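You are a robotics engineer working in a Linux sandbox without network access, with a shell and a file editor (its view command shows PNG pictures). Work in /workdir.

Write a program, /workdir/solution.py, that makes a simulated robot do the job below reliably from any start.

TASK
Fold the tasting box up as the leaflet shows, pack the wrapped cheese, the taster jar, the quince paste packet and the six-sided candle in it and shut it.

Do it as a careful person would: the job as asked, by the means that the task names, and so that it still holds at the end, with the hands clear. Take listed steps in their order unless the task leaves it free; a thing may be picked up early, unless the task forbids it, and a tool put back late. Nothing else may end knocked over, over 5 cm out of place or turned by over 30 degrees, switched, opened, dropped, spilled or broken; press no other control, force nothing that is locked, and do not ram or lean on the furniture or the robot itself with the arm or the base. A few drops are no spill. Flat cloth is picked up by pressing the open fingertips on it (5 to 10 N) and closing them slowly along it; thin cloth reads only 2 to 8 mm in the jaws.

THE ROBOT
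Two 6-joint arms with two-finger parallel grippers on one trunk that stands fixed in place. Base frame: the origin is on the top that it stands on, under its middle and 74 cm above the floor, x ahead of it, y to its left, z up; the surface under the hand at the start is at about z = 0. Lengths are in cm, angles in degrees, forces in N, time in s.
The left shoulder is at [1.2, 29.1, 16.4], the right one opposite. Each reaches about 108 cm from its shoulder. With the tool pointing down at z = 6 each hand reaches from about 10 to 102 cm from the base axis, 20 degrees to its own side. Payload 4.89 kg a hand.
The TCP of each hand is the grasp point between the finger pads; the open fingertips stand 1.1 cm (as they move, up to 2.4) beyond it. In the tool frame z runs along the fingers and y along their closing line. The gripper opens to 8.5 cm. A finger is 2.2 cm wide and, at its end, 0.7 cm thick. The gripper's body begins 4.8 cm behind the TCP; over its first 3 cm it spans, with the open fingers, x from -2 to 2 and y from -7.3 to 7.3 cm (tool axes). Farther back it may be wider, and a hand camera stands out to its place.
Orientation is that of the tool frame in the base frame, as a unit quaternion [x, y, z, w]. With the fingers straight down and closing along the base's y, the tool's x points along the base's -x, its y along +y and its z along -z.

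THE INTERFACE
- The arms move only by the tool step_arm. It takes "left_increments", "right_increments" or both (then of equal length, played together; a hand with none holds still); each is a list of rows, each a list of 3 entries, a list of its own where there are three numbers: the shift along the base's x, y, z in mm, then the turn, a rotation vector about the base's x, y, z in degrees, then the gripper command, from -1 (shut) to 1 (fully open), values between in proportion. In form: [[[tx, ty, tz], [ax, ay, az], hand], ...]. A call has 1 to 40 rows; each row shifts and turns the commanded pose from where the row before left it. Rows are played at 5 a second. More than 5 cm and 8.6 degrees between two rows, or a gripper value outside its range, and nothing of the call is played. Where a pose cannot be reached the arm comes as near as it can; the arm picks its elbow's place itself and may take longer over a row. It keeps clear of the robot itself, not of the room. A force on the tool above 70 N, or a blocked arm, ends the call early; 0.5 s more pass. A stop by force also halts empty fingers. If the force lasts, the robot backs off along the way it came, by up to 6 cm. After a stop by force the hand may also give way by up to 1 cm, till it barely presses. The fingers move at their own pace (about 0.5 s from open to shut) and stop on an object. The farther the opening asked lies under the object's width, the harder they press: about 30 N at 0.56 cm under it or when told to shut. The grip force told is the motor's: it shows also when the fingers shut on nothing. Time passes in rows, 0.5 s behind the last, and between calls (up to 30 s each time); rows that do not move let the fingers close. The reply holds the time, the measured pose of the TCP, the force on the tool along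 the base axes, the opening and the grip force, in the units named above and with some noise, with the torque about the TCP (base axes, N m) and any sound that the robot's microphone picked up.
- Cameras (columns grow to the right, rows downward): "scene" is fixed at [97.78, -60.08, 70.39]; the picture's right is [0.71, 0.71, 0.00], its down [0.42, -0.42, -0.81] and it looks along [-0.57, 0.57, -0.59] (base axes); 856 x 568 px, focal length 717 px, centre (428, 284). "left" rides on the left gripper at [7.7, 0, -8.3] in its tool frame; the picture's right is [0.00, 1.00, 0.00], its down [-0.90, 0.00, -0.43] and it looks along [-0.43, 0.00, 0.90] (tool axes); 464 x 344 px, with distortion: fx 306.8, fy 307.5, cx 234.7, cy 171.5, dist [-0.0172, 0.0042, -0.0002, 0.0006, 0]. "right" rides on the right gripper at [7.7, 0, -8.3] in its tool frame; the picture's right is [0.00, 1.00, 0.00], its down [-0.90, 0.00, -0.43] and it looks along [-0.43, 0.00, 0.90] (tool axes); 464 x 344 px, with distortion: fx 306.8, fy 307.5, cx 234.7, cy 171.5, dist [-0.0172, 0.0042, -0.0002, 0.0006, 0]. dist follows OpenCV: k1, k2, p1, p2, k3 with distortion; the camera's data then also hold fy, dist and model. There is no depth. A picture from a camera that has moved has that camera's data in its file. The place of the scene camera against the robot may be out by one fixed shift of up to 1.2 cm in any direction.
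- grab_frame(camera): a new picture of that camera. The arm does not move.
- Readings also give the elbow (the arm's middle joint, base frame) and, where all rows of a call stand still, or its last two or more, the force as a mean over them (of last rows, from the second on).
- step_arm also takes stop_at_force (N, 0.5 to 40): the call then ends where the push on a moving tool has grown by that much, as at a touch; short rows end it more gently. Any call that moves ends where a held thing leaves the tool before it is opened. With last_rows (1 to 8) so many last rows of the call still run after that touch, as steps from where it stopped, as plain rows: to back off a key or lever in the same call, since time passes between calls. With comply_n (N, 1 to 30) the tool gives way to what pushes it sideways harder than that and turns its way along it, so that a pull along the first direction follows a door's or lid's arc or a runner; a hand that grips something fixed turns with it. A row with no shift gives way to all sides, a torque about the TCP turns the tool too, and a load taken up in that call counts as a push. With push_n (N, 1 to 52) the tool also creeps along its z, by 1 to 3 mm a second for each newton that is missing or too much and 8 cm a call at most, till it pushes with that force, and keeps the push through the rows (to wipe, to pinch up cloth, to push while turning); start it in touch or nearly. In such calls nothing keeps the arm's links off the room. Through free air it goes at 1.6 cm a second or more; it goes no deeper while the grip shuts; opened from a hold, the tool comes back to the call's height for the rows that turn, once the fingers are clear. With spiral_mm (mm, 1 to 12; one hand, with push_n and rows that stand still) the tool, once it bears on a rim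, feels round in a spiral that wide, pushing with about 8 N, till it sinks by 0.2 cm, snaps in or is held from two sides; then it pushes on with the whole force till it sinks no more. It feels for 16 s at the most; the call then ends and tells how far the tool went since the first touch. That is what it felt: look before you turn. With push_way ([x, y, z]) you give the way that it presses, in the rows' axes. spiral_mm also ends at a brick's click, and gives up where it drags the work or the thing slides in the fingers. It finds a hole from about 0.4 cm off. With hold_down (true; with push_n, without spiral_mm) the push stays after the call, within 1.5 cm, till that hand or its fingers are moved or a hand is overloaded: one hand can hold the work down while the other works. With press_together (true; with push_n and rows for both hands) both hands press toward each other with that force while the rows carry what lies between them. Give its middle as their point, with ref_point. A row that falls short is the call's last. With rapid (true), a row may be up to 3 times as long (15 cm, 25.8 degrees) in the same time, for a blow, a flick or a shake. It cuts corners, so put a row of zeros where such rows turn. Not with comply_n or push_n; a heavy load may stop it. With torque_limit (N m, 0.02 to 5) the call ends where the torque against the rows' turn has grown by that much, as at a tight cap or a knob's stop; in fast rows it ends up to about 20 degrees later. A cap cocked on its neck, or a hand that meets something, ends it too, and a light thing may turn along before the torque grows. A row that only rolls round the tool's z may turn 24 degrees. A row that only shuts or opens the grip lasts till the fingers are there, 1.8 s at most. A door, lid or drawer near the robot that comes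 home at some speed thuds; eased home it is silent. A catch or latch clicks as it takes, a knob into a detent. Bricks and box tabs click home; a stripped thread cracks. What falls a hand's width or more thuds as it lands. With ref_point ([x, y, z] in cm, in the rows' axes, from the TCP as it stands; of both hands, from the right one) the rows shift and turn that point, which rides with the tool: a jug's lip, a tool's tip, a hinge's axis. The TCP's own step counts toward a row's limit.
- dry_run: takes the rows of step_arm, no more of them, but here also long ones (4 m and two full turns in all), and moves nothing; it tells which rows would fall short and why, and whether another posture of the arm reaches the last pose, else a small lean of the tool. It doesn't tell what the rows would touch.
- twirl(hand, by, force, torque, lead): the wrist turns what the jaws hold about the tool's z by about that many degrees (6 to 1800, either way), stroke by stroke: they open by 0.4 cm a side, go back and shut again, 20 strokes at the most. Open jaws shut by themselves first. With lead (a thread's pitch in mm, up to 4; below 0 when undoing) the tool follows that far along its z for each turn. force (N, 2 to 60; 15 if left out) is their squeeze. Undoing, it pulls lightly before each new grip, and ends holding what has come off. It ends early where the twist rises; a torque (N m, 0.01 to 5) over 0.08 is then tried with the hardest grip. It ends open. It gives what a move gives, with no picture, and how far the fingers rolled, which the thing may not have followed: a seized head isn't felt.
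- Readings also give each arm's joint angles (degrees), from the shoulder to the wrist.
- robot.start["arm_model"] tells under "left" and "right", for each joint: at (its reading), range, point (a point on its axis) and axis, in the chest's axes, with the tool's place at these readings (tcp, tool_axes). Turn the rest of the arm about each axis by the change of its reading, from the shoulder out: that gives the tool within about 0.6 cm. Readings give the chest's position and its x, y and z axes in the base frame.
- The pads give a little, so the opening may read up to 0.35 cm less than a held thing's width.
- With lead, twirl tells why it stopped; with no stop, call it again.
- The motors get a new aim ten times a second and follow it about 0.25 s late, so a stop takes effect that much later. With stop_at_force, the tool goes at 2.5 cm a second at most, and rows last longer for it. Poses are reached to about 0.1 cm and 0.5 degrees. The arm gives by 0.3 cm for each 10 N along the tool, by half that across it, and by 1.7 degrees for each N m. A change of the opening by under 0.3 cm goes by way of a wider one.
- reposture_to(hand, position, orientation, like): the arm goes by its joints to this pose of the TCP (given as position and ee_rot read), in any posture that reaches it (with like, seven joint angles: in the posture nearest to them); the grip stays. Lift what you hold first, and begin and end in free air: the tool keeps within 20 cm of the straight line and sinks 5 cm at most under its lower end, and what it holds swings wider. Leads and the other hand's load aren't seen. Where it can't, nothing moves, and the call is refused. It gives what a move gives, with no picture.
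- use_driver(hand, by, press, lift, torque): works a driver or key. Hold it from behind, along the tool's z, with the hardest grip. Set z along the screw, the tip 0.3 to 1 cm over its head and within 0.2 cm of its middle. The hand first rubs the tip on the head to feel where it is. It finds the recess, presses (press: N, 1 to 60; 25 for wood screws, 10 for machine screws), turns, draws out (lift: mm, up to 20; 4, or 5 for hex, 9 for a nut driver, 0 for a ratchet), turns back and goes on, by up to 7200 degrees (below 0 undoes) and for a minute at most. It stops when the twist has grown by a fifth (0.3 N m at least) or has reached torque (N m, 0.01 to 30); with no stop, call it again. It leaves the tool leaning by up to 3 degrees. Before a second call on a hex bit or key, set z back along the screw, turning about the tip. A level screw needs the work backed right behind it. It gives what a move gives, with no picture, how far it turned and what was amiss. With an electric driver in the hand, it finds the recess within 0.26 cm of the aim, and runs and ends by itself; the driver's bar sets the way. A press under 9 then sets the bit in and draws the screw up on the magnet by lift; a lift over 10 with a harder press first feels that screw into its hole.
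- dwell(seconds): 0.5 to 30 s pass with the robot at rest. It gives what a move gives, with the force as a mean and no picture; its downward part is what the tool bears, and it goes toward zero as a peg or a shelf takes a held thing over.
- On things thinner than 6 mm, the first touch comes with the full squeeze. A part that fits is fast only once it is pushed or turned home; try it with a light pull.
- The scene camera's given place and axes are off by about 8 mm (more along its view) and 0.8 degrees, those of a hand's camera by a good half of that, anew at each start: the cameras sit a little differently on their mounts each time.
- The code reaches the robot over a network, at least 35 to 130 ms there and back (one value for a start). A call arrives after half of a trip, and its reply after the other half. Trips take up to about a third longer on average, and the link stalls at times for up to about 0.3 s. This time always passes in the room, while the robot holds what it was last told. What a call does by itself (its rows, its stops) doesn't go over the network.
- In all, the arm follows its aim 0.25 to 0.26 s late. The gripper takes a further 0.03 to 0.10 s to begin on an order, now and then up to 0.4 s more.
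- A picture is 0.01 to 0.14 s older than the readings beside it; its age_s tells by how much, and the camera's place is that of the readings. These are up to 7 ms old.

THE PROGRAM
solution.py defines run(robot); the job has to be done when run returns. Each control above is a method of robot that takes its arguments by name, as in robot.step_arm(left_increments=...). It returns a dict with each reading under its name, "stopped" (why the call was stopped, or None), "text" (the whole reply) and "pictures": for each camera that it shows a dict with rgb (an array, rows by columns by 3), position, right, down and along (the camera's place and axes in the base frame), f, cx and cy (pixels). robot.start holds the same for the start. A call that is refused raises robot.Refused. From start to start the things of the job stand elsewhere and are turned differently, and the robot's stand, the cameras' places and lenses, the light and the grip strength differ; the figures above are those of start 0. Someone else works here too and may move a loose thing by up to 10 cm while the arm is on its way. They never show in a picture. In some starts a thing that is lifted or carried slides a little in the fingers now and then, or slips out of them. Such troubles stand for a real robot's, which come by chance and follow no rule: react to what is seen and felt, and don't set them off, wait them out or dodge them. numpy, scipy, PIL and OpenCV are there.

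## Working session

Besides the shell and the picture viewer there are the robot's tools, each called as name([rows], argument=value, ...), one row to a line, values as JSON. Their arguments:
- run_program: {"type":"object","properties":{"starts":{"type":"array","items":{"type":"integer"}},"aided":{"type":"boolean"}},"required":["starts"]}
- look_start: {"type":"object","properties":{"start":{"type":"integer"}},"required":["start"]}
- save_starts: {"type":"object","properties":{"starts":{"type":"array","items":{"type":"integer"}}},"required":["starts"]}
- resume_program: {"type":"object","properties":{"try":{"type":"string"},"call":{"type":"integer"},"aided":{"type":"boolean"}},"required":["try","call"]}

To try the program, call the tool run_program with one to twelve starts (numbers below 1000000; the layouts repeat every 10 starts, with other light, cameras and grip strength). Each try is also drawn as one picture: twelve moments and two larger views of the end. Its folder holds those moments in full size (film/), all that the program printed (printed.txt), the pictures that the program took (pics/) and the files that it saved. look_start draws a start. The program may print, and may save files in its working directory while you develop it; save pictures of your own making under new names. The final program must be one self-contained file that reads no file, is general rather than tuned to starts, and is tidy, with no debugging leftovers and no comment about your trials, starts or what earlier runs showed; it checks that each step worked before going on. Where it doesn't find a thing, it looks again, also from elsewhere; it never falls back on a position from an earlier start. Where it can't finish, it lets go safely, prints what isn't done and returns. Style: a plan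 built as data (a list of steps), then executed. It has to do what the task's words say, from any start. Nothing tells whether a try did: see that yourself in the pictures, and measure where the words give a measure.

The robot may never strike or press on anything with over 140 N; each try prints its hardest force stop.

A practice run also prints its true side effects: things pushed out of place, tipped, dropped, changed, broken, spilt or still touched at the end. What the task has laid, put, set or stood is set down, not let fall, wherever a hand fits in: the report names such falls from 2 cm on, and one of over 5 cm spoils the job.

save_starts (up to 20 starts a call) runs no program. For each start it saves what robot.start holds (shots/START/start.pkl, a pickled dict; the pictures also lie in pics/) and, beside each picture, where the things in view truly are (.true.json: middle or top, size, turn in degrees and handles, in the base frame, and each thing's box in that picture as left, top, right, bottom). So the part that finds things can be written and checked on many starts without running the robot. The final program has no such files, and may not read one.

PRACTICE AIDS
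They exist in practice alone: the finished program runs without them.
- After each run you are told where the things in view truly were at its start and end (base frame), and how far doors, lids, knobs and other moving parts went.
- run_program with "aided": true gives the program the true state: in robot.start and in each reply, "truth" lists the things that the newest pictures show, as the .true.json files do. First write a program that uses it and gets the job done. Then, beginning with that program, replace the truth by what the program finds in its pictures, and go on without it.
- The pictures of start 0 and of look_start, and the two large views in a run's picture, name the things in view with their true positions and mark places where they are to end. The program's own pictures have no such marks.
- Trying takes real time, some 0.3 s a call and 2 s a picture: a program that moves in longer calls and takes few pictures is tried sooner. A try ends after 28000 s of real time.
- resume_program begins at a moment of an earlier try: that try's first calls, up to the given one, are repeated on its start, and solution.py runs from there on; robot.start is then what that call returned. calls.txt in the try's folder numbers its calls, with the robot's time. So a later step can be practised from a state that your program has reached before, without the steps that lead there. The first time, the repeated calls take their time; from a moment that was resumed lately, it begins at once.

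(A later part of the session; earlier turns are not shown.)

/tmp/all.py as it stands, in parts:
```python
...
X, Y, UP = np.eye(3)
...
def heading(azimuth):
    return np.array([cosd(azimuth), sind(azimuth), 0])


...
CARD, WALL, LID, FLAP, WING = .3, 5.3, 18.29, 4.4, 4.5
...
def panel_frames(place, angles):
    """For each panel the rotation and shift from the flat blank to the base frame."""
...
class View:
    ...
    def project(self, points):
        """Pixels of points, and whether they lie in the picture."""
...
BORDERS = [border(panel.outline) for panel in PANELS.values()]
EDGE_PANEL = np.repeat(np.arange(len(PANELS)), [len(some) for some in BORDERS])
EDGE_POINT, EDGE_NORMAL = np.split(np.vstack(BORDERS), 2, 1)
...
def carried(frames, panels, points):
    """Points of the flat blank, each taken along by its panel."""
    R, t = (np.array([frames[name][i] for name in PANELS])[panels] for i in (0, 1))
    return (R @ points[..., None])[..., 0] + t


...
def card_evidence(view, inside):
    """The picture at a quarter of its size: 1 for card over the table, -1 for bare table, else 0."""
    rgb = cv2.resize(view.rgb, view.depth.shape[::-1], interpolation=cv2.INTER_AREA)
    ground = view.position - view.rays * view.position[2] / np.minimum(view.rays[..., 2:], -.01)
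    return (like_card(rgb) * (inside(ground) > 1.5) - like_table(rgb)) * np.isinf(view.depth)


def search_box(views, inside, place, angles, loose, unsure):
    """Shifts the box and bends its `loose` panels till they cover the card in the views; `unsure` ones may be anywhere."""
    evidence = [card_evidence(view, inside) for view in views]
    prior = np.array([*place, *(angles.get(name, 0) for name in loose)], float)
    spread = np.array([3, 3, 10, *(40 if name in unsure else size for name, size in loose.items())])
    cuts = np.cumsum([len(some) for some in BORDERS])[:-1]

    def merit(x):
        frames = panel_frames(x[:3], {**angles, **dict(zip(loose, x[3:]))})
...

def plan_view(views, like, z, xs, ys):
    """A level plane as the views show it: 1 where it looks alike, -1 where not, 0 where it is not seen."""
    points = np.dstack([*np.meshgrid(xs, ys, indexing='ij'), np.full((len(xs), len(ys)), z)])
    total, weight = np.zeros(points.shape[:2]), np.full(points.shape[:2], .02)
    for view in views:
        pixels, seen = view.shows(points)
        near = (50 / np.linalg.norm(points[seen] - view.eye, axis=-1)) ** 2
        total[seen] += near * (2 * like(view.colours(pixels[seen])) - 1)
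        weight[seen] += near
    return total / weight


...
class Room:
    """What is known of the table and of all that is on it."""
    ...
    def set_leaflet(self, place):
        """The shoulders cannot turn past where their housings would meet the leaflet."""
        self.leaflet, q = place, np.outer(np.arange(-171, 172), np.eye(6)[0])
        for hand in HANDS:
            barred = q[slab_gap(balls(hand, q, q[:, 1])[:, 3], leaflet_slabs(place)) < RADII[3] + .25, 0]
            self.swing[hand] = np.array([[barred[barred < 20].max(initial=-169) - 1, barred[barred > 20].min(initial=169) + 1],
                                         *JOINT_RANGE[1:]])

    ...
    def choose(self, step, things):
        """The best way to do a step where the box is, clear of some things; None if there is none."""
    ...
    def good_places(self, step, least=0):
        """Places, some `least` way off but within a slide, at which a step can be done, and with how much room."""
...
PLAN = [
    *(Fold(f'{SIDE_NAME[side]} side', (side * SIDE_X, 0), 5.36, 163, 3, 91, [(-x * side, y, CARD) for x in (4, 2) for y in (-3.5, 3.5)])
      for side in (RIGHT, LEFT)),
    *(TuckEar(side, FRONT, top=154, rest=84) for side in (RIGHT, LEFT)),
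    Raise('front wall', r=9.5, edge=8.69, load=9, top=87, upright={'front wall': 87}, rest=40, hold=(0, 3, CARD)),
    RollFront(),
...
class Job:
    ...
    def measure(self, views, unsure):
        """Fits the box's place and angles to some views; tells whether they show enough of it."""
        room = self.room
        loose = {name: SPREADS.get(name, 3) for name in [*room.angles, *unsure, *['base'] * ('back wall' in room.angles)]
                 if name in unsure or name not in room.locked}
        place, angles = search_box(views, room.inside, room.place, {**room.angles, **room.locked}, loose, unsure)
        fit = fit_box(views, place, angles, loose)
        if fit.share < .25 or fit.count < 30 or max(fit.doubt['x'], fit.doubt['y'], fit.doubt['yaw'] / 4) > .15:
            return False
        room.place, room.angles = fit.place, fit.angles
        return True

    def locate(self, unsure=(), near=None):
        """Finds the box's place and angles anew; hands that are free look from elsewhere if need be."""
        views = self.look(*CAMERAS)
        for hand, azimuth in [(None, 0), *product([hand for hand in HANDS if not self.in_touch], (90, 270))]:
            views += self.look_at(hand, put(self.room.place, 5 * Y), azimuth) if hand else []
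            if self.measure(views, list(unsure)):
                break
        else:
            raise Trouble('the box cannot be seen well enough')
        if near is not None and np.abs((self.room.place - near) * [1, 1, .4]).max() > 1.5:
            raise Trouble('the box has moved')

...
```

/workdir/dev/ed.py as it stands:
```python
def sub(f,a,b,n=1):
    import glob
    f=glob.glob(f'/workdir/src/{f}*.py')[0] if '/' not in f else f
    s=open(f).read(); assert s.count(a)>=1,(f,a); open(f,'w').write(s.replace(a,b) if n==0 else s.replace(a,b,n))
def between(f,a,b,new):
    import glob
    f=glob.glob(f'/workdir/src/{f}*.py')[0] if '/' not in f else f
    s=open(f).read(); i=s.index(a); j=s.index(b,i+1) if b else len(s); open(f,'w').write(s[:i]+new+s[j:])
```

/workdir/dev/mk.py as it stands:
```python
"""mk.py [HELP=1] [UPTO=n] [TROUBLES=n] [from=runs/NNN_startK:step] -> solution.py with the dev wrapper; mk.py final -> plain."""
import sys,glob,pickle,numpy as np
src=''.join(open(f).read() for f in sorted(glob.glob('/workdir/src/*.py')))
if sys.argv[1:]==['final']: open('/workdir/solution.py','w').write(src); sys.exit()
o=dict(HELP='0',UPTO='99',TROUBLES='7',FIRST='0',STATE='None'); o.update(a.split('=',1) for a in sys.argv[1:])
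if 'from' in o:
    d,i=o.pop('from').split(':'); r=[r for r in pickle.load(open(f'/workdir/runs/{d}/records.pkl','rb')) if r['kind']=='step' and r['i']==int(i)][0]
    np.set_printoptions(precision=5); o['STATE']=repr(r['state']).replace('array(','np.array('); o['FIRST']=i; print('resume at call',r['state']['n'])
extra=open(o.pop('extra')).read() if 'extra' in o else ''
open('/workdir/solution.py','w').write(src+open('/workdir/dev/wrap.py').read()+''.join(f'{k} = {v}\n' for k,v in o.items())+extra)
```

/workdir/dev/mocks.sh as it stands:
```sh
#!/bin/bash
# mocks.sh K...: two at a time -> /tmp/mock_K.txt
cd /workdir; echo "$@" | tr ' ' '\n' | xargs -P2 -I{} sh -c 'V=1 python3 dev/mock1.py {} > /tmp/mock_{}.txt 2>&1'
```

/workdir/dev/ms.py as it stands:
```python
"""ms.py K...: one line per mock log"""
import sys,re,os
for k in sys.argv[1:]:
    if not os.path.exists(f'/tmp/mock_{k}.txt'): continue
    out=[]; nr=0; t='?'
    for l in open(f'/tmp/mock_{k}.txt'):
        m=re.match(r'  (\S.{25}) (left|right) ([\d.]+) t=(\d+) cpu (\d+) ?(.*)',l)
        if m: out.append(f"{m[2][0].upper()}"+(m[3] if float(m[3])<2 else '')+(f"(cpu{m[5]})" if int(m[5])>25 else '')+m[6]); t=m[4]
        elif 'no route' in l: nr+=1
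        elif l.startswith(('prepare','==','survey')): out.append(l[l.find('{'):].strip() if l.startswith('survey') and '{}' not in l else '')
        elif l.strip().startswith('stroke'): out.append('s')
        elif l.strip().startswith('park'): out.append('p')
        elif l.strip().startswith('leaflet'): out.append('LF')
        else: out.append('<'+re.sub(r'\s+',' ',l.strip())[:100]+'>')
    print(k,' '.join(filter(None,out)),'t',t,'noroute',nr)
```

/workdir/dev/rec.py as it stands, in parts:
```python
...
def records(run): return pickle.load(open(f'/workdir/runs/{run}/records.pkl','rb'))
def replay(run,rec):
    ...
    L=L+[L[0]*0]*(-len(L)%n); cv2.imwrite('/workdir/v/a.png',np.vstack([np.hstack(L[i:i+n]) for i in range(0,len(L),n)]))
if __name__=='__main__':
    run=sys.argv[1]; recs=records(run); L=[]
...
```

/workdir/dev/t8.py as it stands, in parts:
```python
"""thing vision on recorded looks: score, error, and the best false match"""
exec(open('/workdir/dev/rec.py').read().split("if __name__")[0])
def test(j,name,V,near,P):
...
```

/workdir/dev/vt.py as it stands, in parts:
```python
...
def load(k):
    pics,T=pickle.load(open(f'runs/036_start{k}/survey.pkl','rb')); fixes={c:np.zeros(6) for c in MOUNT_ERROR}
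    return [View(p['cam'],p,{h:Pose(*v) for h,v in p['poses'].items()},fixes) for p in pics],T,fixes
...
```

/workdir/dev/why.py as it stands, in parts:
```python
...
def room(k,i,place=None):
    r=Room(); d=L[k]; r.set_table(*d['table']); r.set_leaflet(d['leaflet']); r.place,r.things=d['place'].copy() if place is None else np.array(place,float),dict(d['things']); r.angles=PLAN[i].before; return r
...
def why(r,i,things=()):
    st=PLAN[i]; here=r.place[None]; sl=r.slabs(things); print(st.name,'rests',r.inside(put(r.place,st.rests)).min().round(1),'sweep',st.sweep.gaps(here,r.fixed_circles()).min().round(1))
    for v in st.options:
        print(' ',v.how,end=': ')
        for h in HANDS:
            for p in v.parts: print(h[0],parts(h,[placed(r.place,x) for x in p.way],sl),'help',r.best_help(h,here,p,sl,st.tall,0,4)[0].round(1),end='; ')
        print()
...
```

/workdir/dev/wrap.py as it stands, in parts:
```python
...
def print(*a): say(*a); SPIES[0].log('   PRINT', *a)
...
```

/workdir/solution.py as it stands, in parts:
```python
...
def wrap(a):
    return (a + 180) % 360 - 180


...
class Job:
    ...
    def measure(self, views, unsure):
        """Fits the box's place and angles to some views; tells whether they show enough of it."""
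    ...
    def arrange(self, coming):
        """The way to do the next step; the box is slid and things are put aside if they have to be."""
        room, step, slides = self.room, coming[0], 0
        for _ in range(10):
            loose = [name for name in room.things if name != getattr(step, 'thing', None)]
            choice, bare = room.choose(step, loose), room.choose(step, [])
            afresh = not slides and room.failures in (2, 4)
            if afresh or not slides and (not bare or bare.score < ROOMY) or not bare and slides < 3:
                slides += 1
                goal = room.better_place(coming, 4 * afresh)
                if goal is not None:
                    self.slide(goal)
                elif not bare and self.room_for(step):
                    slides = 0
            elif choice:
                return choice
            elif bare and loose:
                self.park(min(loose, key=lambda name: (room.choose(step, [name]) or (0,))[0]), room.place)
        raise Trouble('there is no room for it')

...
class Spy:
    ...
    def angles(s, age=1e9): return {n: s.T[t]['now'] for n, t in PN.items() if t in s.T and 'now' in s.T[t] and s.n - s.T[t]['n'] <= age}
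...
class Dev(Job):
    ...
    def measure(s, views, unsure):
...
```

```bash
cd /workdir; grep -n -B7 -A3 "passed its limit" runs/054_start20/log.txt | cut -c1-210 | head -40; grep -n -B9 "came down" runs/054_start20/log.txt | cut -c1-260; grep -n -B12 "no room" runs/054_start20/log.txt | cut -c1-200; grep -h PRINT runs/054_start2[1345789]/log.txt | sort | uniq -c | cut -c1-160
```

```text
286-   SEE#50 True err (0.00,0.20,-0.20)  base 0 cpu 0.1
287-354 681s lift<work L8 tip(-15.02,28.84,0.77) w0.00 F(-1,0,1) rF(-1,-0,48) |   
288-355 683s touch<feel_table L6 tip(-14.99,28.87,0.00) w0.00 F(0,1,1) rF(-1,0,47) |  STOP stopped in row 6 (left hand): the force on the tool changed by as much as was asked; the commanded pose now li 
289-356 685s skim<lift L6 tip(-14.39,28.95,0.02) w0.00 F(-1,-0,2) rF(-2,-0,47) |   
290-357 686s lift<work L4 tip(-14.28,28.94,-0.01) w0.00 F(-2,0,3) rF(-1,-0,47) |   
291-358 688s press<lift L6 tip(-14.24,28.94,-0.01) w0.00 F(-8,1,5) rF(-2,1,46) |   
292-359 696s carry<lift L38 tip(-14.26,24.45,12.04) w0.00 F(-5,1,-0) rF(3,0,46) | bw=27 lw=4 at=(47.3,-14.5,-9.3)  
293:360 699s carry<lift L23 tip(-13.95,22.13,14.33) w0.00 F(-0,-1,-0) | iw=89 bw=6 lw=1 at=(47.2,-14.5,-9.5) STOP stopped in row 11 (right hand): the force on the tool passed its limit at 70 N (the readings are
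294:   PRINT fold up the back wall: stopped in row 11 (right hand): the force on the tool passed its limit at 70 N (the readings are from after the stop); the commanded pose is now the measured one
295-   RETREAT
296-361 700s retreat<retreat L2 tip(-13.87,22.15,14.36) w0.00 F(-0,-1,0) rF(-2,-0,5) | at=(47.2,-14.5,-9.3)  
297-362 701s back_off<retreat L4 tip(-14.02,22.06,20.28) w0.00 F(-0,-0,-1) rF(-1,-0,4) | at=(47.2,-14.5,-9.5)  
413-497 956s travel<let_go L5 tip(0.07,21.32,15.76) w0.00 F(-0,0,-1) |   
414-   SEE#67 True err (-0.04,0.32,-0.23)  base -1 cpu 0.3
415-== 12 pack the cheese at call 500
416-   CHOICE right [ 3.7 -3.7 45. ] 4.0 cpu 0
417-501 963s travel<make_way R26 tip(-29.07,-2.04,53.28) w0.00 F(0,-0,1) |   
418-502 966s travel<bring L16 tip(-12.71,-28.67,11.59) w8.49 F(-1,0,0) | at=(47.3,-14.8,-12.6)  
419-   THING#69 cheese True err (0.05,0.05,-6.00)
420-504 968s carry<pack L3 tip(-12.11,-28.71,7.40) w7.20 F(0,0,-0) | cheese=(34.5,-41.1,1.4,44.0)  
421-505 970s carry<pack L13 tip(-12.14,-28.93,2.81) w7.20 F(0,-1,0) | cheese=(34.4,-41.2,1.4,44.0) STOP stopped in row 12 (left hand): the force on the tool changed by as much as was asked; the commanded pose now l 
422:   PRINT pack the cheese: the fingers came down on something by the cheese
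188-229 417s touch<work L10 tip(-5.84,-9.29,6.42) w0.01 F(-1,0,1) | at=(53.8,-11.8,21.2) STOP stopped in row 6 (left hand): the force on the tool changed by as much as was asked; the commanded pose no
189-230 418s press<work L6 tip(-5.82,-9.32,6.24) w0.01 F(-0,2,15) | iw=104  
190-231 420s press<work L6 tip(-5.82,-9.06,5.73) w0.01 F(-2,11,28) rF(-0,-4,0) | wt=82 iw=98 bw=-2 at=(53.7,-11.9,21.5) tilt=1  click, click
191-232 422s press<work L6 tip(-5.82,-9.05,5.55) w0.01 F(-1,13,42) rF(1,-4,0) | wt=95 iw=86 at=(53.7,-11.9,21.8)  
192-233 424s back_off<work L4 tip(-5.72,-9.40,7.26) w0.01 F(-0,-0,1) | wt=93 iw=87 bw=0 at=(53.7,-11.8,21.4) tilt=0 STOP stopped in row 4 (right hand): the held thing left the tool; the commanded pose
193-234 425s back_off<work L4 tip(-5.74,-9.35,10.30) w0.01 F(0,-1,0) | iw=88  
194-235 426s work R3 tip(2.65,-9.35,2.12) w4.01 F(0,-0,-1) | wt=91  
195-236 428s work R4 tip(2.65,-9.45,9.12) w4.01 F(-1,0,-0) |   
196-237 429s travel<let_go R5 tip(2.66,-9.41,19.26) w4.01 F(0,0,0) |   
197-238 431s travel<let_go L5 tip(-5.89,-9.44,20.38) w0.01 F(0,-0,-0) |   
198-   SEE#32 True err (-0.05,0.24,0.08)  base 0 cpu 0.2
199-== 6 tuck in the right back ear at call 241
200:   PRINT tuck in the right back ear: there is no room for it
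      2    PRINT fold the lid forward: it did not stay
      1    PRINT left 0 clock 1156.7
      1    PRINT left 0 clock 1184.1
      1    PRINT left 0 clock 1199.9
      1    PRINT left 0 clock 1381.9
      1    PRINT left 1 clock 1255.4
      1    PRINT left 1 clock 1560.3
      1    PRINT left 13 clock 760.0
      1    PRINT roll the inner wall over and click its tabs home: it did not stay
      3    PRINT roll the inner wall over and click its tabs home: the tabs did not click
      3    PRINT shut the box: it did not stay
      1    PRINT shut the box: joint 3 at its end (1 is at the shoulder)
      3    PRINT shut the box: the box cannot be seen well enough
      2    PRINT shut the box: the box has moved
      1    PRINT shut the box: the fingers missed the side wall
      2    PRINT shut the box: there is no way for the arms
```

```bash
cd /workdir && sed -n 200,222p runs/054_start20/log.txt | cut -c1-170; cat > /tmp/t.py <<'E'
exec(open('/workdir/dev/why.py').read())
recs=pickle.load(open('/workdir/runs/054_start20/records.pkl','rb'))
s=[r for r in recs if r['kind']=='step' and r['i']==6][0]['state']
r=Room()
for k,v in s.items():
    if k in vars(r): setattr(r,k,v)
r.set_leaflet(r.leaflet); print(r.place,r.angles,r.things)
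why(r,6); print(r.choose(PLAN[6],[]) and r.choose(PLAN[6],[])[:3], r.choose(PLAN[6],list(r.things)) and 1); p,n=r.good_places(PLAN[6]); print(len(p),n)
E
python3 /tmp/t.py
```

```text
   PRINT tuck in the right back ear: there is no room for it
   RETREAT
242 454s retreat<retreat L2 tip(-5.89,-9.44,20.37) w0.01 F(-1,-0,1) |   
243 455s back_off<retreat L4 tip(-8.84,-6.37,24.64) w0.01 F(1,0,1) |   
244 456s retreat<retreat R2 tip(2.66,-9.39,19.25) w4.01 F(0,-0,-0) |   
245 457s back_off<retreat R4 tip(2.62,-9.38,25.24) w4.01 F(-0,0,1) |   
246 459s travel<let_go L4 tip(-8.85,-6.32,30.68) w0.01 F(0,-1,0) |   
247 460s travel<let_go R5 tip(2.76,-9.25,35.12) w4.01 F(0,0,-1) |   
   SEE#34 True err (-0.02,0.26,-0.01)  base 0 cpu 0.1
254 482s travel<bring L29 tip(-14.35,20.57,45.03) w8.52 F(-1,-0,0) |   
   LEAFLET True (17.3,1.5,89.0)
256 493s travel<bring L40 tip(-30.01,24.57,33.18) w8.52 F(-0,-0,-0) |   
257 496s travel<bring L11 tip(-32.81,27.43,30.63) w8.52 F(0,0,-0) |   
258 498s drag<move_leaflet L6 tip(-32.75,27.42,23.73) w8.52 F(-0,-0,-0) | at=(53.7,-11.8,21.5)  
259 500s drag<move_leaflet L5 tip(-32.38,26.77,22.72) w0.26 F(1,1,3) | leaflet=(17.1,1.6,13.3,89.0)  
260 506s drag<move_leaflet L29 tip(-28.09,36.25,22.71) w0.26 F(0,0,-1) | leaflet=(17.6,12.0,13.3,90.0)  
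261 508s drag<move_leaflet L3 tip(-28.50,36.89,23.69) w8.54 F(-1,0,-0) |   
262 510s back_off<move_leaflet L5 tip(-28.63,36.91,30.71) w8.54 F(0,-0,-1) |   
266 519s travel<bring L40 tip(-14.90,30.12,42.71) w8.54 F(-1,-0,0) | at=(53.7,-11.8,21.4)  
267 522s travel<bring L12 tip(-10.65,29.82,45.08) w8.54 F(0,-0,0) |   
   LEAFLET True (17.3,12.5,89.0)
269 531s travel<make_way L13 tip(-26.58,48.33,57.83) w8.54 F(0,-1,-0) |   
270 539s travel<bring R40 tip(-7.63,-5.45,19.33) w2.48 F(-0,0,-1) |   
[ 53.6 -11.6  21.4] {'right side': 90, 'right back ear': np.float64(-42.72576436355864), 'right front ear': 90, 'left side': 90, 'left back ear': np.float64(-42.47830786977813), 'left front ear': 90, 'front wall': np.float64(87.73664393658144), 'wall top': 90, 'inner wall': 90} {'candle': array([31.5, 38.3, 24. ]), 'cheese': array([ 29. , -40.1,   0. ]), 'quince paste': array([ 25. , -26.7,  66. ]), 'jar': array([ 40.4, -36.4,   0. ])}
tuck in the right back ear rests 3.1 sweep 24.8
  1: l slab(1, 4)=-1.7 help [-99.]; r joint(4, 5)=-0.8 help [-99.]; 
  -1: l slab(1, 4)=-1.7 help [-99.]; r slab(1, 4)=-0.6 help [-99.]; 
None None
0 0.8999999999999999
```

```bash
cd /workdir && python3 - <<'E'
exec(open('/workdir/dev/ed.py').read())
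sub('g_',"afresh = not slides and room.failures in (2, 4)","afresh = not slides and room.failures in (2, 4) and room.angles.get('lid', 0) < 60")
E
cat > /tmp/t.py <<'E'
exec(open('/workdir/dev/rec.py').read().split("if __name__")[0])
# replay the measures of the last steps and of the roll with the changed search
for run in ('054_start21','054_start24','054_start27','054_start29','054_start23'):
    recs=records(run); step=0
    for i,rec in enumerate(recs):
        if rec['kind']=='step': step=rec['i']
        if rec['kind']=='measure' and rec['unsure'] and step in (0,2,4,5,8,11,16,17):
            j,V=replay(run,rec); P,A=rec['true']; t=time.time(); ok=j.measure(V,rec['unsure']); e=j.room.place-P; e[2]=wrap(e[2])
            print(run,step,i,ok,e,{n:(round(j.room.angles.get(n,0)),round(A.get(n,999))) for n in rec['unsure']},round(time.time()-t,1))
E
python3 /tmp/t.py; python3 dev/mk.py TROUBLES=10; python3 -c "import ast;ast.parse(open('/workdir/solution.py').read())"
```

```text
054_start21 0 15 True [0.   0.02 0.01] {'right side': (91, 92)} 0.1
054_start21 2 27 True [ 0.04 -0.02 -0.12] {'right front ear': (83, 82)} 0.2
054_start21 4 37 True [0.03 0.01 0.11] {'front wall': (40, 38)} 0.2
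054_start21 5 41 True [0.01 0.17 0.08] {'front wall': (87, 90)} 0.2
054_start21 8 55 True [ 0.08  0.12 -0.08] {'back wall': (1, 2)} 0.1
054_start21 8 56 True [ 0.02  0.05 -0.13] {'back wall': (3, 5)} 0.2
054_start21 11 72 True [0.   0.06 0.11] {'flap': (54, 54)} 0.3
054_start21 16 98 True [ 0.04  0.03 -0.09] {'back wall': (31, 86), 'lid': (35, 28)} 0.3
054_start21 16 100 True [ 0.07  0.01 -0.2 ] {'back wall': (42, 88), 'lid': (27, 30)} 0.4
054_start21 17 105 True [ 0.03 -0.03  0.12] {'back wall': (88, 88), 'lid': (87, 94)} 0.3
054_start24 0 8 True [-0.02  0.03  0.06] {'right side': (91, 92)} 0.1
054_start24 2 19 True [0.03 0.04 0.03] {'right front ear': (84, 84)} 0.2
054_start24 4 27 True [ 0.01 -0.01  0.12] {'front wall': (40, 39)} 0.2
054_start24 5 33 True [-0.1   0.24 -0.02] {'front wall': (87, 90)} 0.2
054_start24 8 48 True [0.18 0.04 0.39] {'back wall': (3, 5)} 0.2
054_start24 11 60 True [0.11 0.15 0.1 ] {'flap': (55, 54)} 0.3
054_start24 16 80 True [0.1  0.11 0.18] {'back wall': (42, 3), 'lid': (24, 27)} 0.5
054_start24 17 85 True [-0.02 -0.09  0.13] {'back wall': (87, 88), 'lid': (89, 92)} 0.2
054_start24 17 87 True [ 0.   -0.07  0.13] {'back wall': (87, 88), 'lid': (86, 94)} 0.2
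054_start24 17 89 True [0.08 0.01 0.21] {'back wall': (87, 88), 'lid': (100, 94)} 0.3
054_start24 17 91 True [0.03 0.02 0.23] {'back wall': (87, 88), 'lid': (90, 94)} 0.3
054_start27 0 8 True [0.04 0.02 0.08] {'right side': (91, 92)} 0.1
054_start27 2 20 True [ 0.08 -0.   -0.03] {'right front ear': (81, 83)} 0.2
054_start27 4 30 True [-0.04 -0.02 -0.13] {'front wall': (40, 39)} 0.2
054_start27 5 34 True [-0.09 -0.08 -0.33] {'front wall': (110, 90)} 0.2
054_start27 5 37 True [-0.03  0.07 -0.21] {'front wall': (89, 90)} 0.1
054_start27 5 42 True [-0.05  0.05 -0.27] {'front wall': (89, 90)} 0.2
054_start27 5 45 True [-0.04 -0.05 -0.02] {'front wall': (90, 90)} 0.1
054_start29 0 8 True [-0.07  0.02 -0.24] {'right side': (92, 92)} 0.1
054_start29 2 16 True [-0.01 -0.04 -0.1 ] {'right front ear': (84, 82)} 0.2
054_start29 4 26 True [-0.05  0.06  0.12] {'front wall': (39, 38)} 0.2
054_start29 5 30 True [-0.02  0.03 -0.14] {'front wall': (90, 90)} 0.1
054_start29 8 47 True [0.01 0.1  0.13] {'back wall': (3, 5)} 0.2
054_start29 8 48 True [ 0.06 -0.07  0.03] {'back wall': (3, 5)} 0.2
054_start29 11 62 True [-0.11  0.07 -0.12] {'flap': (54, 53)} 0.3
054_start29 16 85 True [-0.04 -0.07  0.02] {'back wall': (50, 4), 'lid': (14, 28)} 0.4
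054_start29 16 87 True [-0.03 -0.03 -0.11] {'back wall': (44, 90), 'lid': (27, 29)} 0.4
054_start29 17 92 True [-0.02 -0.07  0.04] {'back wall': (89, 88), 'lid': (98, 94)} 0.2
054_start23 0 8 True [0.06 0.01 0.16] {'right side': (91, 92)} 0.1
054_start23 2 19 True [0.19 0.05 0.04] {'right front ear': (84, 84)} 0.2
054_start23 4 30 True [0.08 0.06 0.03] {'front wall': (41, 40)} 0.2
054_start23 5 37 True [ 0.14  0.15 -0.07] {'front wall': (88, 90)} 0.1
054_start23 8 51 True [ 0.38 -0.08  0.27] {'back wall': (4, 5)} 0.2
054_start23 11 66 True [0.3  0.05 0.2 ] {'flap': (55, 54)} 0.3
054_start23 16 87 True [ 0.17 -0.01  0.  ] {'back wall': (39, 4), 'lid': (27, 27)} 0.4
054_start23 17 91 True [ 0.11 -0.06  0.28] {'back wall': (39, 38), 'lid': (24, 26)} 0.2
054_start23 17 92 True [ 0.12 -0.06  0.2 ] {'back wall': (39, 38), 'lid': (23, 26)} 0.2
054_start23 17 96 False [22.81 11.56 -6.39] {'back wall': (90, 4), 'lid': (91, 24)} 0.4
054_start23 17 97 False [22.81 11.56 -6.39] {'back wall': (90, 4), 'lid': (91, 24)} 0.5
054_start23 17 98 False [22.81 11.56 -6.39] {'back wall': (90, 4), 'lid': (91, 24)} 0.5
054_start23 17 100 True [13.8   7.07  0.76] {'back wall': (-63, 4), 'lid': (137, 24)} 0.1
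```

```bash
cd /workdir && cat > /tmp/t.py <<'E'
exec(open('/workdir/dev/rec.py').read().split("if __name__")[0])
old=fit_box; last=[]
def fit_box(*a,**k):
    f=old(*a,**k); last[:]=[f]; return f
for run,idx in (('054_start23',(96,97,98,99,100)),('054_start28',range(60,200)),('054_start20',range(88,200))):
    recs=records(run)
    for i in idx:
        if i>=len(recs) or recs[i]['kind']!='measure' or 'lid' not in recs[i]['unsure']: continue
        rec=recs[i]
        for alt in (0,1):
            j,V=replay(run,rec); P,A=rec['true']
            if alt: j.room.angles.update({'back wall':42,'lid':28})
            ok=j.measure(V,rec['unsure']); f=last[0]; e=f.place-P; e[2]=wrap(e[2])
            print(run,i,alt,len(V),ok,e,{n:(round(f.angles.get(n,0)),round(A.get(n,999))) for n in rec['unsure']},round(f.share,2),f.count)
for run in ('054_start21','054_start24','054_start29'):
    S=[]
    for rec in records(run):
        if rec['kind']=='measure':
            j,V=replay(run,rec); j.measure(V,rec['unsure']); S.append(last[0].share)
    print(run,np.sort(S)[:12],np.median(S))
E
python3 /tmp/t.py
```

```text
054_start23 96 0 3 False [14.77  7.72  0.44] {'back wall': (35, 4), 'lid': (93, 24)} 0.26 114
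054_start23 96 1 3 False [15.75  7.79 -0.01] {'back wall': (52, 4), 'lid': (130, 24)} 0.22 107
054_start23 97 0 4 False [17.22  8.32 -0.33] {'back wall': (70, 4), 'lid': (121, 24)} 0.27 182
054_start23 97 1 4 False [18.02  8.42 -2.19] {'back wall': (125, 4), 'lid': (48, 24)} 0.15 107
054_start23 98 0 5 False [15.57  7.64  0.16] {'back wall': (53, 4), 'lid': (127, 24)} 0.22 197
054_start23 98 1 5 True [14.09  7.15  1.95] {'back wall': (-48, 4), 'lid': (131, 24)} 0.27 274
054_start23 100 0 3 True [13.8   7.07  0.76] {'back wall': (-63, 4), 'lid': (137, 24)} 0.28 163
054_start23 100 1 3 False [11.28  5.67  1.96] {'back wall': (24, 4), 'lid': (92, 24)} 0.23 126
054_start28 87 0 3 True [-0.06 -0.05  0.03] {'back wall': (40, 90), 'lid': (24, 26)} 0.75 480
054_start28 87 1 3 True [-0.05 -0.05 -0.  ] {'back wall': (39, 90), 'lid': (25, 26)} 0.77 489
054_start28 94 0 3 False [  8.78 -12.64   1.73] {'back wall': (-24, 5), 'lid': (104, 22)} 0.19 65
054_start28 94 1 3 False [  8.56 -12.     1.51] {'back wall': (-21, 5), 'lid': (99, 22)} 0.18 73
054_start28 95 0 4 False [  8.41 -11.95   1.9 ] {'back wall': (8, 5), 'lid': (86, 22)} 0.17 101
054_start28 95 1 4 False [ 5.97 -8.85  0.11] {'back wall': (101, 5), 'lid': (-60, 22)} 0.18 85
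054_start28 96 0 5 False [  8.22 -11.82   0.97] {'back wall': (-27, 5), 'lid': (113, 22)} 0.18 143
054_start28 96 1 5 False [ 6.4  -9.57 -0.26] {'back wall': (41, 5), 'lid': (13, 22)} 0.2 143
054_start28 97 0 6 False [  8.38 -12.11   1.63] {'back wall': (-36, 5), 'lid': (120, 22)} 0.18 176
054_start28 97 1 6 False [ 4.44 -6.59 -0.11] {'back wall': (16, 5), 'lid': (38, 22)} 0.2 174
054_start28 98 0 7 False [ 6.71 -9.78  0.77] {'back wall': (-36, 5), 'lid': (109, 22)} 0.23 275
054_start28 98 1 7 False [  7.62 -11.11   0.86] {'back wall': (-4, 5), 'lid': (90, 22)} 0.19 228
054_start28 99 0 3 True [  7.59 -10.55   4.97] {'back wall': (-12, 5), 'lid': (88, 22)} 0.32 232
054_start28 99 1 3 False [  9.75 -13.46   7.03] {'back wall': (60, 5), 'lid': (17, 22)} 0.29 194
054_start28 103 0 3 True [  9.27 -13.67   1.29] {'back wall': (137, 5), 'lid': (33, 22)} 0.37 171
054_start28 103 1 3 False [  7.92 -11.74  -0.21] {'back wall': (40, 5), 'lid': (34, 22)} 0.33 178
054_start28 108 0 3 False [ 12.03 -20.92  24.37] {'back wall': (94, 1), 'lid': (76, 18)} 0.14 41
054_start28 108 1 3 False [ 12.05 -20.82  24.05] {'back wall': (92, 1), 'lid': (76, 18)} 0.17 43
054_start28 109 0 4 False [ 13.32 -22.19  -0.92] {'back wall': (134, 1), 'lid': (61, 18)} 0.19 78
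054_start28 109 1 4 False [ 12.95 -20.41  14.3 ] {'back wall': (122, 1), 'lid': (61, 18)} 0.1 38
054_start28 110 0 5 False [ 11.4  -19.57  22.08] {'back wall': (83, 1), 'lid': (93, 18)} 0.12 76
054_start28 110 1 5 False [ 12.96 -20.35  14.67] {'back wall': (124, 1), 'lid': (58, 18)} 0.11 59
054_start28 111 0 6 False [ 11.76 -19.19  14.6 ] {'back wall': (74, 1), 'lid': (104, 18)} 0.13 88
054_start28 111 1 6 False [ 10.59 -17.63   9.66] {'back wall': (125, 1), 'lid': (-43, 18)} 0.1 73
054_start28 112 0 7 False [ 12.21 -19.53  13.33] {'back wall': (128, 1), 'lid': (60, 18)} 0.09 77
054_start28 112 1 7 False [ 11.04 -16.93   2.9 ] {'back wall': (126, 1), 'lid': (-41, 18)} 0.18 168
054_start28 113 0 3 True [  9.89 -14.92   2.97] {'back wall': (115, 1), 'lid': (61, 18)} 0.28 183
054_start28 113 1 3 True [  9.87 -14.91   2.92] {'back wall': (88, 1), 'lid': (-11, 18)} 0.26 188
054_start28 121 0 3 True [  9.26 -17.51   0.2 ] {'back wall': (132, 0), 'lid': (42, 15)} 0.26 162
054_start28 121 1 3 False [  6.82 -12.65   0.47] {'back wall': (-1, 0), 'lid': (78, 15)} 0.26 204
054_start20 93 0 3 True [-0.03  0.16 -0.16] {'back wall': (39, 88), 'lid': (26, 27)} 0.86 654
054_start20 93 1 3 True [-0.02  0.16 -0.19] {'back wall': (39, 88), 'lid': (26, 27)} 0.89 682
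054_start20 97 0 3 True [-0.01  0.22  0.16] {'back wall': (36, 36), 'lid': (27, 26)} 0.57 374
054_start20 97 1 3 True [-0.01  0.22  0.11] {'back wall': (50, 36), 'lid': (10, 26)} 0.57 371
054_start20 98 0 3 True [-0.02  0.2   0.07] {'back wall': (36, 36), 'lid': (27, 26)} 0.57 373
054_start20 98 1 3 True [-0.02  0.2   0.06] {'back wall': (46, 36), 'lid': (15, 26)} 0.56 370
054_start20 102 0 3 False [ 5.32 15.98 -0.12] {'back wall': (36, 4), 'lid': (69, 22)} 0.2 117
054_start20 102 1 3 False [ 5.41 16.61 -0.1 ] {'back wall': (44, 4), 'lid': (61, 22)} 0.19 112
054_start20 103 0 4 False [ 5.71 16.76  0.02] {'back wall': (50, 4), 'lid': (59, 22)} 0.19 138
054_start20 103 1 4 False [ 5.19 15.62  0.04] {'back wall': (53, 4), 'lid': (50, 22)} 0.2 144
054_start20 104 0 5 False [ 5.51 16.51 -0.12] {'back wall': (62, 4), 'lid': (40, 22)} 0.18 165
054_start20 104 1 5 False [ 5.26 15.83 -0.07] {'back wall': (56, 4), 'lid': (46, 22)} 0.16 135
054_start20 105 0 6 False [ 5.67 16.5  -0.09] {'back wall': (65, 4), 'lid': (40, 22)} 0.15 155
054_start20 105 1 6 False [ 5.87 17.14  0.12] {'back wall': (55, 4), 'lid': (54, 22)} 0.13 144
054_start20 106 0 7 False [ 5.98 16.45 -0.19] {'back wall': (67, 4), 'lid': (39, 22)} 0.11 125
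054_start20 106 1 7 False [ 5.98 16.36 -0.29] {'back wall': (72, 4), 'lid': (34, 22)} 0.12 140
054_start20 107 0 3 False [ 2.83  8.09 -0.44] {'back wall': (-26, 4), 'lid': (88, 22)} 0.33 198
054_start20 107 1 3 False [ 5.38 14.8  -2.54] {'back wall': (65, 4), 'lid': (36, 22)} 0.19 117
054_start20 108 0 4 False [ 5.81 16.14 -1.04] {'back wall': (62, 4), 'lid': (44, 22)} 0.2 151
054_start20 108 1 4 False [ 5.84 16.4  -0.91] {'back wall': (103, 4), 'lid': (-13, 22)} 0.17 135
054_start20 109 0 5 False [ 5.53 15.54 -1.19] {'back wall': (55, 4), 'lid': (47, 22)} 0.17 151
054_start20 109 1 5 False [ 4.15 11.75 -1.49] {'back wall': (72, 4), 'lid': (15, 22)} 0.17 144
054_start20 110 0 6 False [ 5.48 15.1  -2.23] {'back wall': (51, 4), 'lid': (51, 22)} 0.15 153
054_start20 110 1 6 False [ 4.54 12.81 -1.54] {'back wall': (76, 4), 'lid': (15, 22)} 0.14 138
054_start20 111 0 7 False [ 5.95 16.37 -1.41] {'back wall': (65, 4), 'lid': (40, 22)} 0.19 233
054_start20 111 1 7 False [ 4.69 13.13 -2.26] {'back wall': (75, 4), 'lid': (15, 22)} 0.14 157
054_start20 112 0 3 False [ 4.27 12.27 -1.5 ] {'back wall': (2, 4), 'lid': (88, 22)} 0.24 147
054_start20 112 1 3 False [ 4.6  13.25 -1.33] {'back wall': (71, 4), 'lid': (15, 22)} 0.22 131
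054_start20 113 0 4 False [ 5.75 16.49 -0.3 ] {'back wall': (65, 4), 'lid': (37, 22)} 0.22 181
054_start20 113 1 4 False [ 5.75 16.46 -0.49] {'back wall': (103, 4), 'lid': (-14, 22)} 0.21 170
054_start20 114 0 5 False [ 5.57 16.06 -0.21] {'back wall': (60, 4), 'lid': (43, 22)} 0.2 184
054_start20 114 1 5 False [ 3.67 10.63 -1.29] {'back wall': (53, 4), 'lid': (33, 22)} 0.2 172
054_start20 115 0 6 False [ 4.56 13.21 -0.44] {'back wall': (28, 4), 'lid': (67, 22)} 0.18 185
054_start20 115 1 6 False [ 4.04 11.61 -1.63] {'back wall': (69, 4), 'lid': (17, 22)} 0.17 174
054_start20 116 0 7 False [ 5.89 16.27 -1.47] {'back wall': (63, 4), 'lid': (40, 22)} 0.15 190
054_start20 116 1 7 False [ 4.66 13.11 -2.32] {'back wall': (75, 4), 'lid': (15, 22)} 0.15 168
054_start21 [0.53 0.54 0.57 0.61 0.63 0.64 0.68 0.71 0.72 0.75 0.76 0.77] 0.8658227848101265
054_start24 [0.27 0.34 0.37 0.41 0.42 0.42 0.43 0.45 0.46 0.46 0.46 0.47] 0.5388564476885644
054_start29 [0.6  0.6  0.6  0.65 0.67 0.69 0.69 0.69 0.7  0.7  0.71 0.71] 0.7553763440860215
```

```bash
cd /workdir && cat > /tmp/e.py <<'E'
exec(open('/workdir/dev/ed.py').read())
between('d_','def search_box(','def plan_view(','''def search_box(views, inside, place, angles, loose, unsure, wide):
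    """Shifts the box and bends its `loose` panels till they cover the card in the views.

    The `unsure` panels may stand at any angle; a `wide` search begins from several places.
    """
    evidence = [card_evidence(view, inside) for view in views]
    prior = np.array([*place, *(angles.get(name, 0) for name in loose)], float)
    spread = np.array([3, 3, 10, *(40 if name in unsure else size for name, size in loose.items())])
    least = np.array([-65 if 'ear' in name else -8 for name in loose])
    cuts, axes = np.cumsum([len(some) for some in BORDERS])[:-1], np.diag([1, 1, 2] + [5] * len(loose))

    def merit(x):
        frames = panel_frames(x[:3], {**angles, **dict(zip(loose, x[3:]))})
        points, total = carried(frames, EDGE_PANEL, EDGE_POINT + UP * CARD / 2), 0
        for view, chart in zip(views, evidence):
            mask = np.zeros(chart.shape, np.uint8)
            for outline in np.split(np.int32(view.project(points)[0] * 4 - 6), cuts):
                cv2.fillPoly(mask, [outline], 1, shift=4)
            total += chart[mask > 0].sum()
        astray = np.maximum(least - x[3:], 0).sum() + np.maximum(x[3:] - 115, 0).sum()
        return total - 8 * (((x - prior) / spread) ** 2).sum() - 200 * astray

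    def climb(x):
        best = merit(x)
        for size in (4, 2, 1, .5):
            moves = [sign * size * axis for axis in axes for sign in (1, -1)]
            moves += [k * axes[3 + list(loose).index(name)] for name in unsure for k in range(-27, 16, 3) if size > 1]
            for _ in range(6):
                before = best
                for move in moves:
                    if (tried := merit(x + move)) > best:
                        best, x = tried, x + move
                if best == before:
                    break
        return best, list(x)

    flat = prior * [1, 1, 1, *(name not in unsure for name in loose)]
    starts = [x + 14 * heading(azimuth) @ axes[:3] for azimuth in range(0, 360, 60) for x in (prior, flat) if wide]
    x = np.array(max(map(climb, [prior, *starts]))[1])
    return x[:3], {**angles, **dict(zip(loose, x[3:]))}


''')
between('g_',"        place, angles = search_box(","    def locate(",'''        angles, fits = {**room.angles, **room.locked}, []
        for wide in (False, True):
            fit = fit_box(views, *search_box(views, room.inside, room.place, angles, loose, unsure, wide), loose)
            sharp = max(fit.doubt['x'], fit.doubt['y'], fit.doubt['yaw'] / 4) < .15
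            fits += [fit] * (fit.share > .25 and fit.count > 30 and sharp)
            if fits and fit.share > .4:
                break
        if fits:
            room.place, room.angles = max(fits, key=lambda fit: fit.share)[:2]
        return bool(fits)

''')
E
python3 /tmp/e.py; cat > /tmp/t.py <<'E'
exec(open('/workdir/dev/rec.py').read().split("if __name__")[0])
old=fit_box; last=[]
def fit_box(*a,**k):
    f=old(*a,**k); last[:]=[f]; return f
for run,idx in (('054_start23',(96,97,98)),('054_start28',range(94,100)),('054_start20',range(102,108)))[int(sys.argv[1]):int(sys.argv[2])]:
    recs=records(run)
    for i in idx:
        if i>=len(recs) or recs[i]['kind']!='measure' or 'lid' not in recs[i]['unsure']: continue
        rec=recs[i]
        j,V=replay(run,rec); P,A=rec['true']; t=time.time()
        ok=j.measure(V,rec['unsure']); f=last[0]; e=f.place-P; e[2]=wrap(e[2])
        print(run,i,len(V),ok,e,{n:(round(f.angles.get(n,0)),round(A.get(n,999))) for n in rec['unsure']},round(f.share,2),f.count,round(time.time()-t))
E
python3 /tmp/t.py 0 2 > /tmp/o1 & python3 /tmp/t.py 2 3; wait; cat /tmp/o1
```

```text
054_start20 102 3 False [ 4.93 14.98  0.04] {'back wall': (15, 4), 'lid': (86, 22)} 0.22 128 7
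054_start20 103 4 False [ 5.56 16.62 -0.12] {'back wall': (46, 4), 'lid': (61, 22)} 0.19 139 9
054_start20 104 5 False [ 4.82 14.55 -0.57] {'back wall': (-4, 4), 'lid': (99, 22)} 0.18 165 9
054_start20 105 6 False [ 4.92 14.52 -0.49] {'back wall': (1, 4), 'lid': (96, 22)} 0.15 157 10
054_start20 106 7 False [ 5.03 14.28 -2.12] {'back wall': (-4, 4), 'lid': (99, 22)} 0.14 181 12
054_start20 107 3 False [ 4.44 12.53 -1.13] {'back wall': (-11, 4), 'lid': (99, 22)} 0.23 136 6Traceback (most recent call last):
  File "/tmp/t.py", line 11, in <module>
    ok=j.measure(V,rec['unsure']); f=last[0]; e=f.place-P; e[2]=wrap(e[2])
  File "/tmp/all.py", line 1756, in measure
    break
        ^
TypeError: can't multiply sequence by non-int of type 'numpy.bool'
```

```bash
cd /workdir && python3 - <<'E'
exec(open('/workdir/dev/ed.py').read())
sub('g_',"""            sharp = max(fit.doubt['x'], fit.doubt['y'], fit.doubt['yaw'] / 4) < .15
            fits += [fit] * (fit.share > .25 and fit.count > 30 and sharp)
""","""            if fit.share > .25 and fit.count > 30 and max(fit.doubt['x'], fit.doubt['y'], fit.doubt['yaw'] / 4) < .15:
                fits.append(fit)
""")
E
T=1 python3 dev/rec.py 054_start20 104
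```

```text
104 False [ 7.78 24.71 -9.07] {'right side': (90, 91), 'right back ear': (90, 91), 'right front ear': (90, 90), 'left side': (90, 89), 'left back ear': (90, 92), 'left front ear': (90, 90), 'front wall': (90, 90), 'wall top': (90, 90), 'inner wall': (90, 89), 'back wall': (90, 4), 'right wing': (90, 92), 'left wing': (90, 93), 'flap': (88, 53), 'lid': (91, 22)}
```

View /workdir/v/a.png

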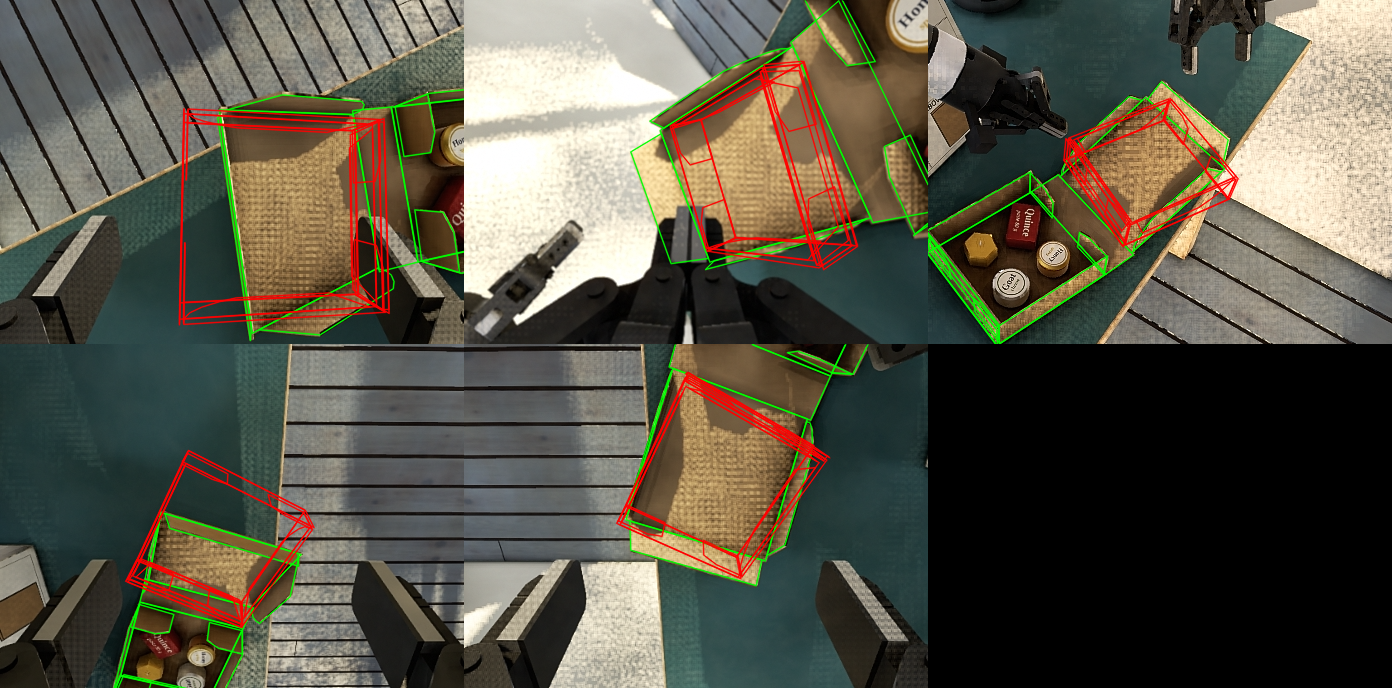

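```bash
cd /workdir && python3 - <<'E'
exec(open('/workdir/dev/ed.py').read())
sub('d_',"""    starts = [x + 14 * heading(azimuth) @ axes[:3] for azimuth in range(0, 360, 60) for x in (prior, flat) if wide]
""","""    shifts = [np.array([x, y, 0]) @ axes[:3] for x, y in product(range(-24, 25, 6), repeat=2) if wide]
    starts = [start for x in (prior, flat) for start in sorted((x + shift for shift in shifts), key=merit)[-2:]]
""")
sub('d_',"""    spread = np.array([3, 3, 10, *(40""","""    spread = np.array([3 + 9 * wide, 3 + 9 * wide, 10, *(40""")
E
python3 /tmp/t.py 0 2 > /tmp/o1 & python3 /tmp/t.py 2 3; wait; cat /tmp/o1
```

```text
054_start20 102 3 True [ 0.05  0.19 -0.08] {'back wall': (8, 4), 'lid': (19, 22)} 0.7 365 3
054_start20 103 4 True [ 0.05  0.2  -0.05] {'back wall': (7, 4), 'lid': (20, 22)} 0.63 424 3
054_start20 104 5 True [0.06 0.12 0.05] {'back wall': (8, 4), 'lid': (19, 22)} 0.63 510 4
054_start20 105 6 True [0.04 0.17 0.06] {'back wall': (6, 4), 'lid': (21, 22)} 0.61 582 4
054_start20 106 7 True [ 0.01  0.16 -0.04] {'back wall': (6, 4), 'lid': (21, 22)} 0.61 679 5
054_start20 107 3 True [ 0.01  0.26 -0.24] {'back wall': (6, 4), 'lid': (21, 22)} 0.81 431 2
054_start23 96 3 True [ 0.   -0.08  0.19] {'back wall': (5, 4), 'lid': (22, 24)} 0.78 375 2
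054_start23 97 4 True [ 0.04 -0.07  0.15] {'back wall': (5, 4), 'lid': (23, 24)} 0.82 561 3
054_start23 98 5 True [ 0.07 -0.04  0.16] {'back wall': (6, 4), 'lid': (22, 24)} 0.87 756 3
054_start28 94 3 False [ 1.36 -2.17 -0.08] {'back wall': (16, 5), 'lid': (20, 22)} 0.3 87 2
054_start28 95 4 True [ 1.68 -2.49 -0.21] {'back wall': (11, 5), 'lid': (26, 22)} 0.36 176 3
054_start28 96 5 True [-0.04  0.   -0.28] {'back wall': (3, 5), 'lid': (23, 22)} 0.7 438 4
054_start28 97 6 True [ 1.47 -2.21 -0.18] {'back wall': (14, 5), 'lid': (20, 22)} 0.38 323 5
054_start28 98 7 True [-0.05  0.05 -0.34] {'back wall': (5, 5), 'lid': (22, 22)} 0.76 767 5
054_start28 99 3 True [-0.01  0.09 -0.49] {'back wall': (10, 5), 'lid': (17, 22)} 0.7 560 2
```

```bash
cd /workdir && cat > /tmp/t.py <<'E'
exec(open('/workdir/dev/rec.py').read().split("if __name__")[0])
for run in sys.argv[1:]:
    E=[]; t=time.time()
    for i,rec in enumerate(records(run)):
        if rec['kind']=='measure':
            j,V=replay(run,rec); P,A=rec['true']; ok=j.measure(V,rec['unsure']); e=j.room.place-P; e[2]=wrap(e[2]); E.append(np.abs(e))
            if not ok or np.abs(e*[1,1,.4]).max()>.4: print(run,i,ok,e,rec['unsure'])
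    print(run,len(E),np.mean(E,0),np.max(E,0),round(time.time()-t))
E
python3 /tmp/t.py 054_start24 054_start25 > /tmp/o1 & python3 /tmp/t.py 054_start21 054_start29; wait; cat /tmp/o1; NT=0 bash dev/mocks.sh 2 6; python3 dev/ms.py 2 6; python3 dev/mk.py TROUBLES=10
```

```text
054_start21 69 [0.04 0.05 0.11] [0.15 0.17 0.46] 16
054_start29 61 [0.04 0.05 0.13] [0.11 0.22 0.47] 15
054_start24 58 [0.06 0.06 0.11] [0.2  0.24 0.39] 16
054_start25 54 [0.05 0.12 0.13] [0.15 0.28 0.4 ] 13
2 L s R R R L L L R s L L L L p R R R R L s L <left 0 calls 330> t 901 noroute 2
6 L s R R R L L L p p s L L L L L L L R R L s L <left 0 calls 339> t 919 noroute 1
```

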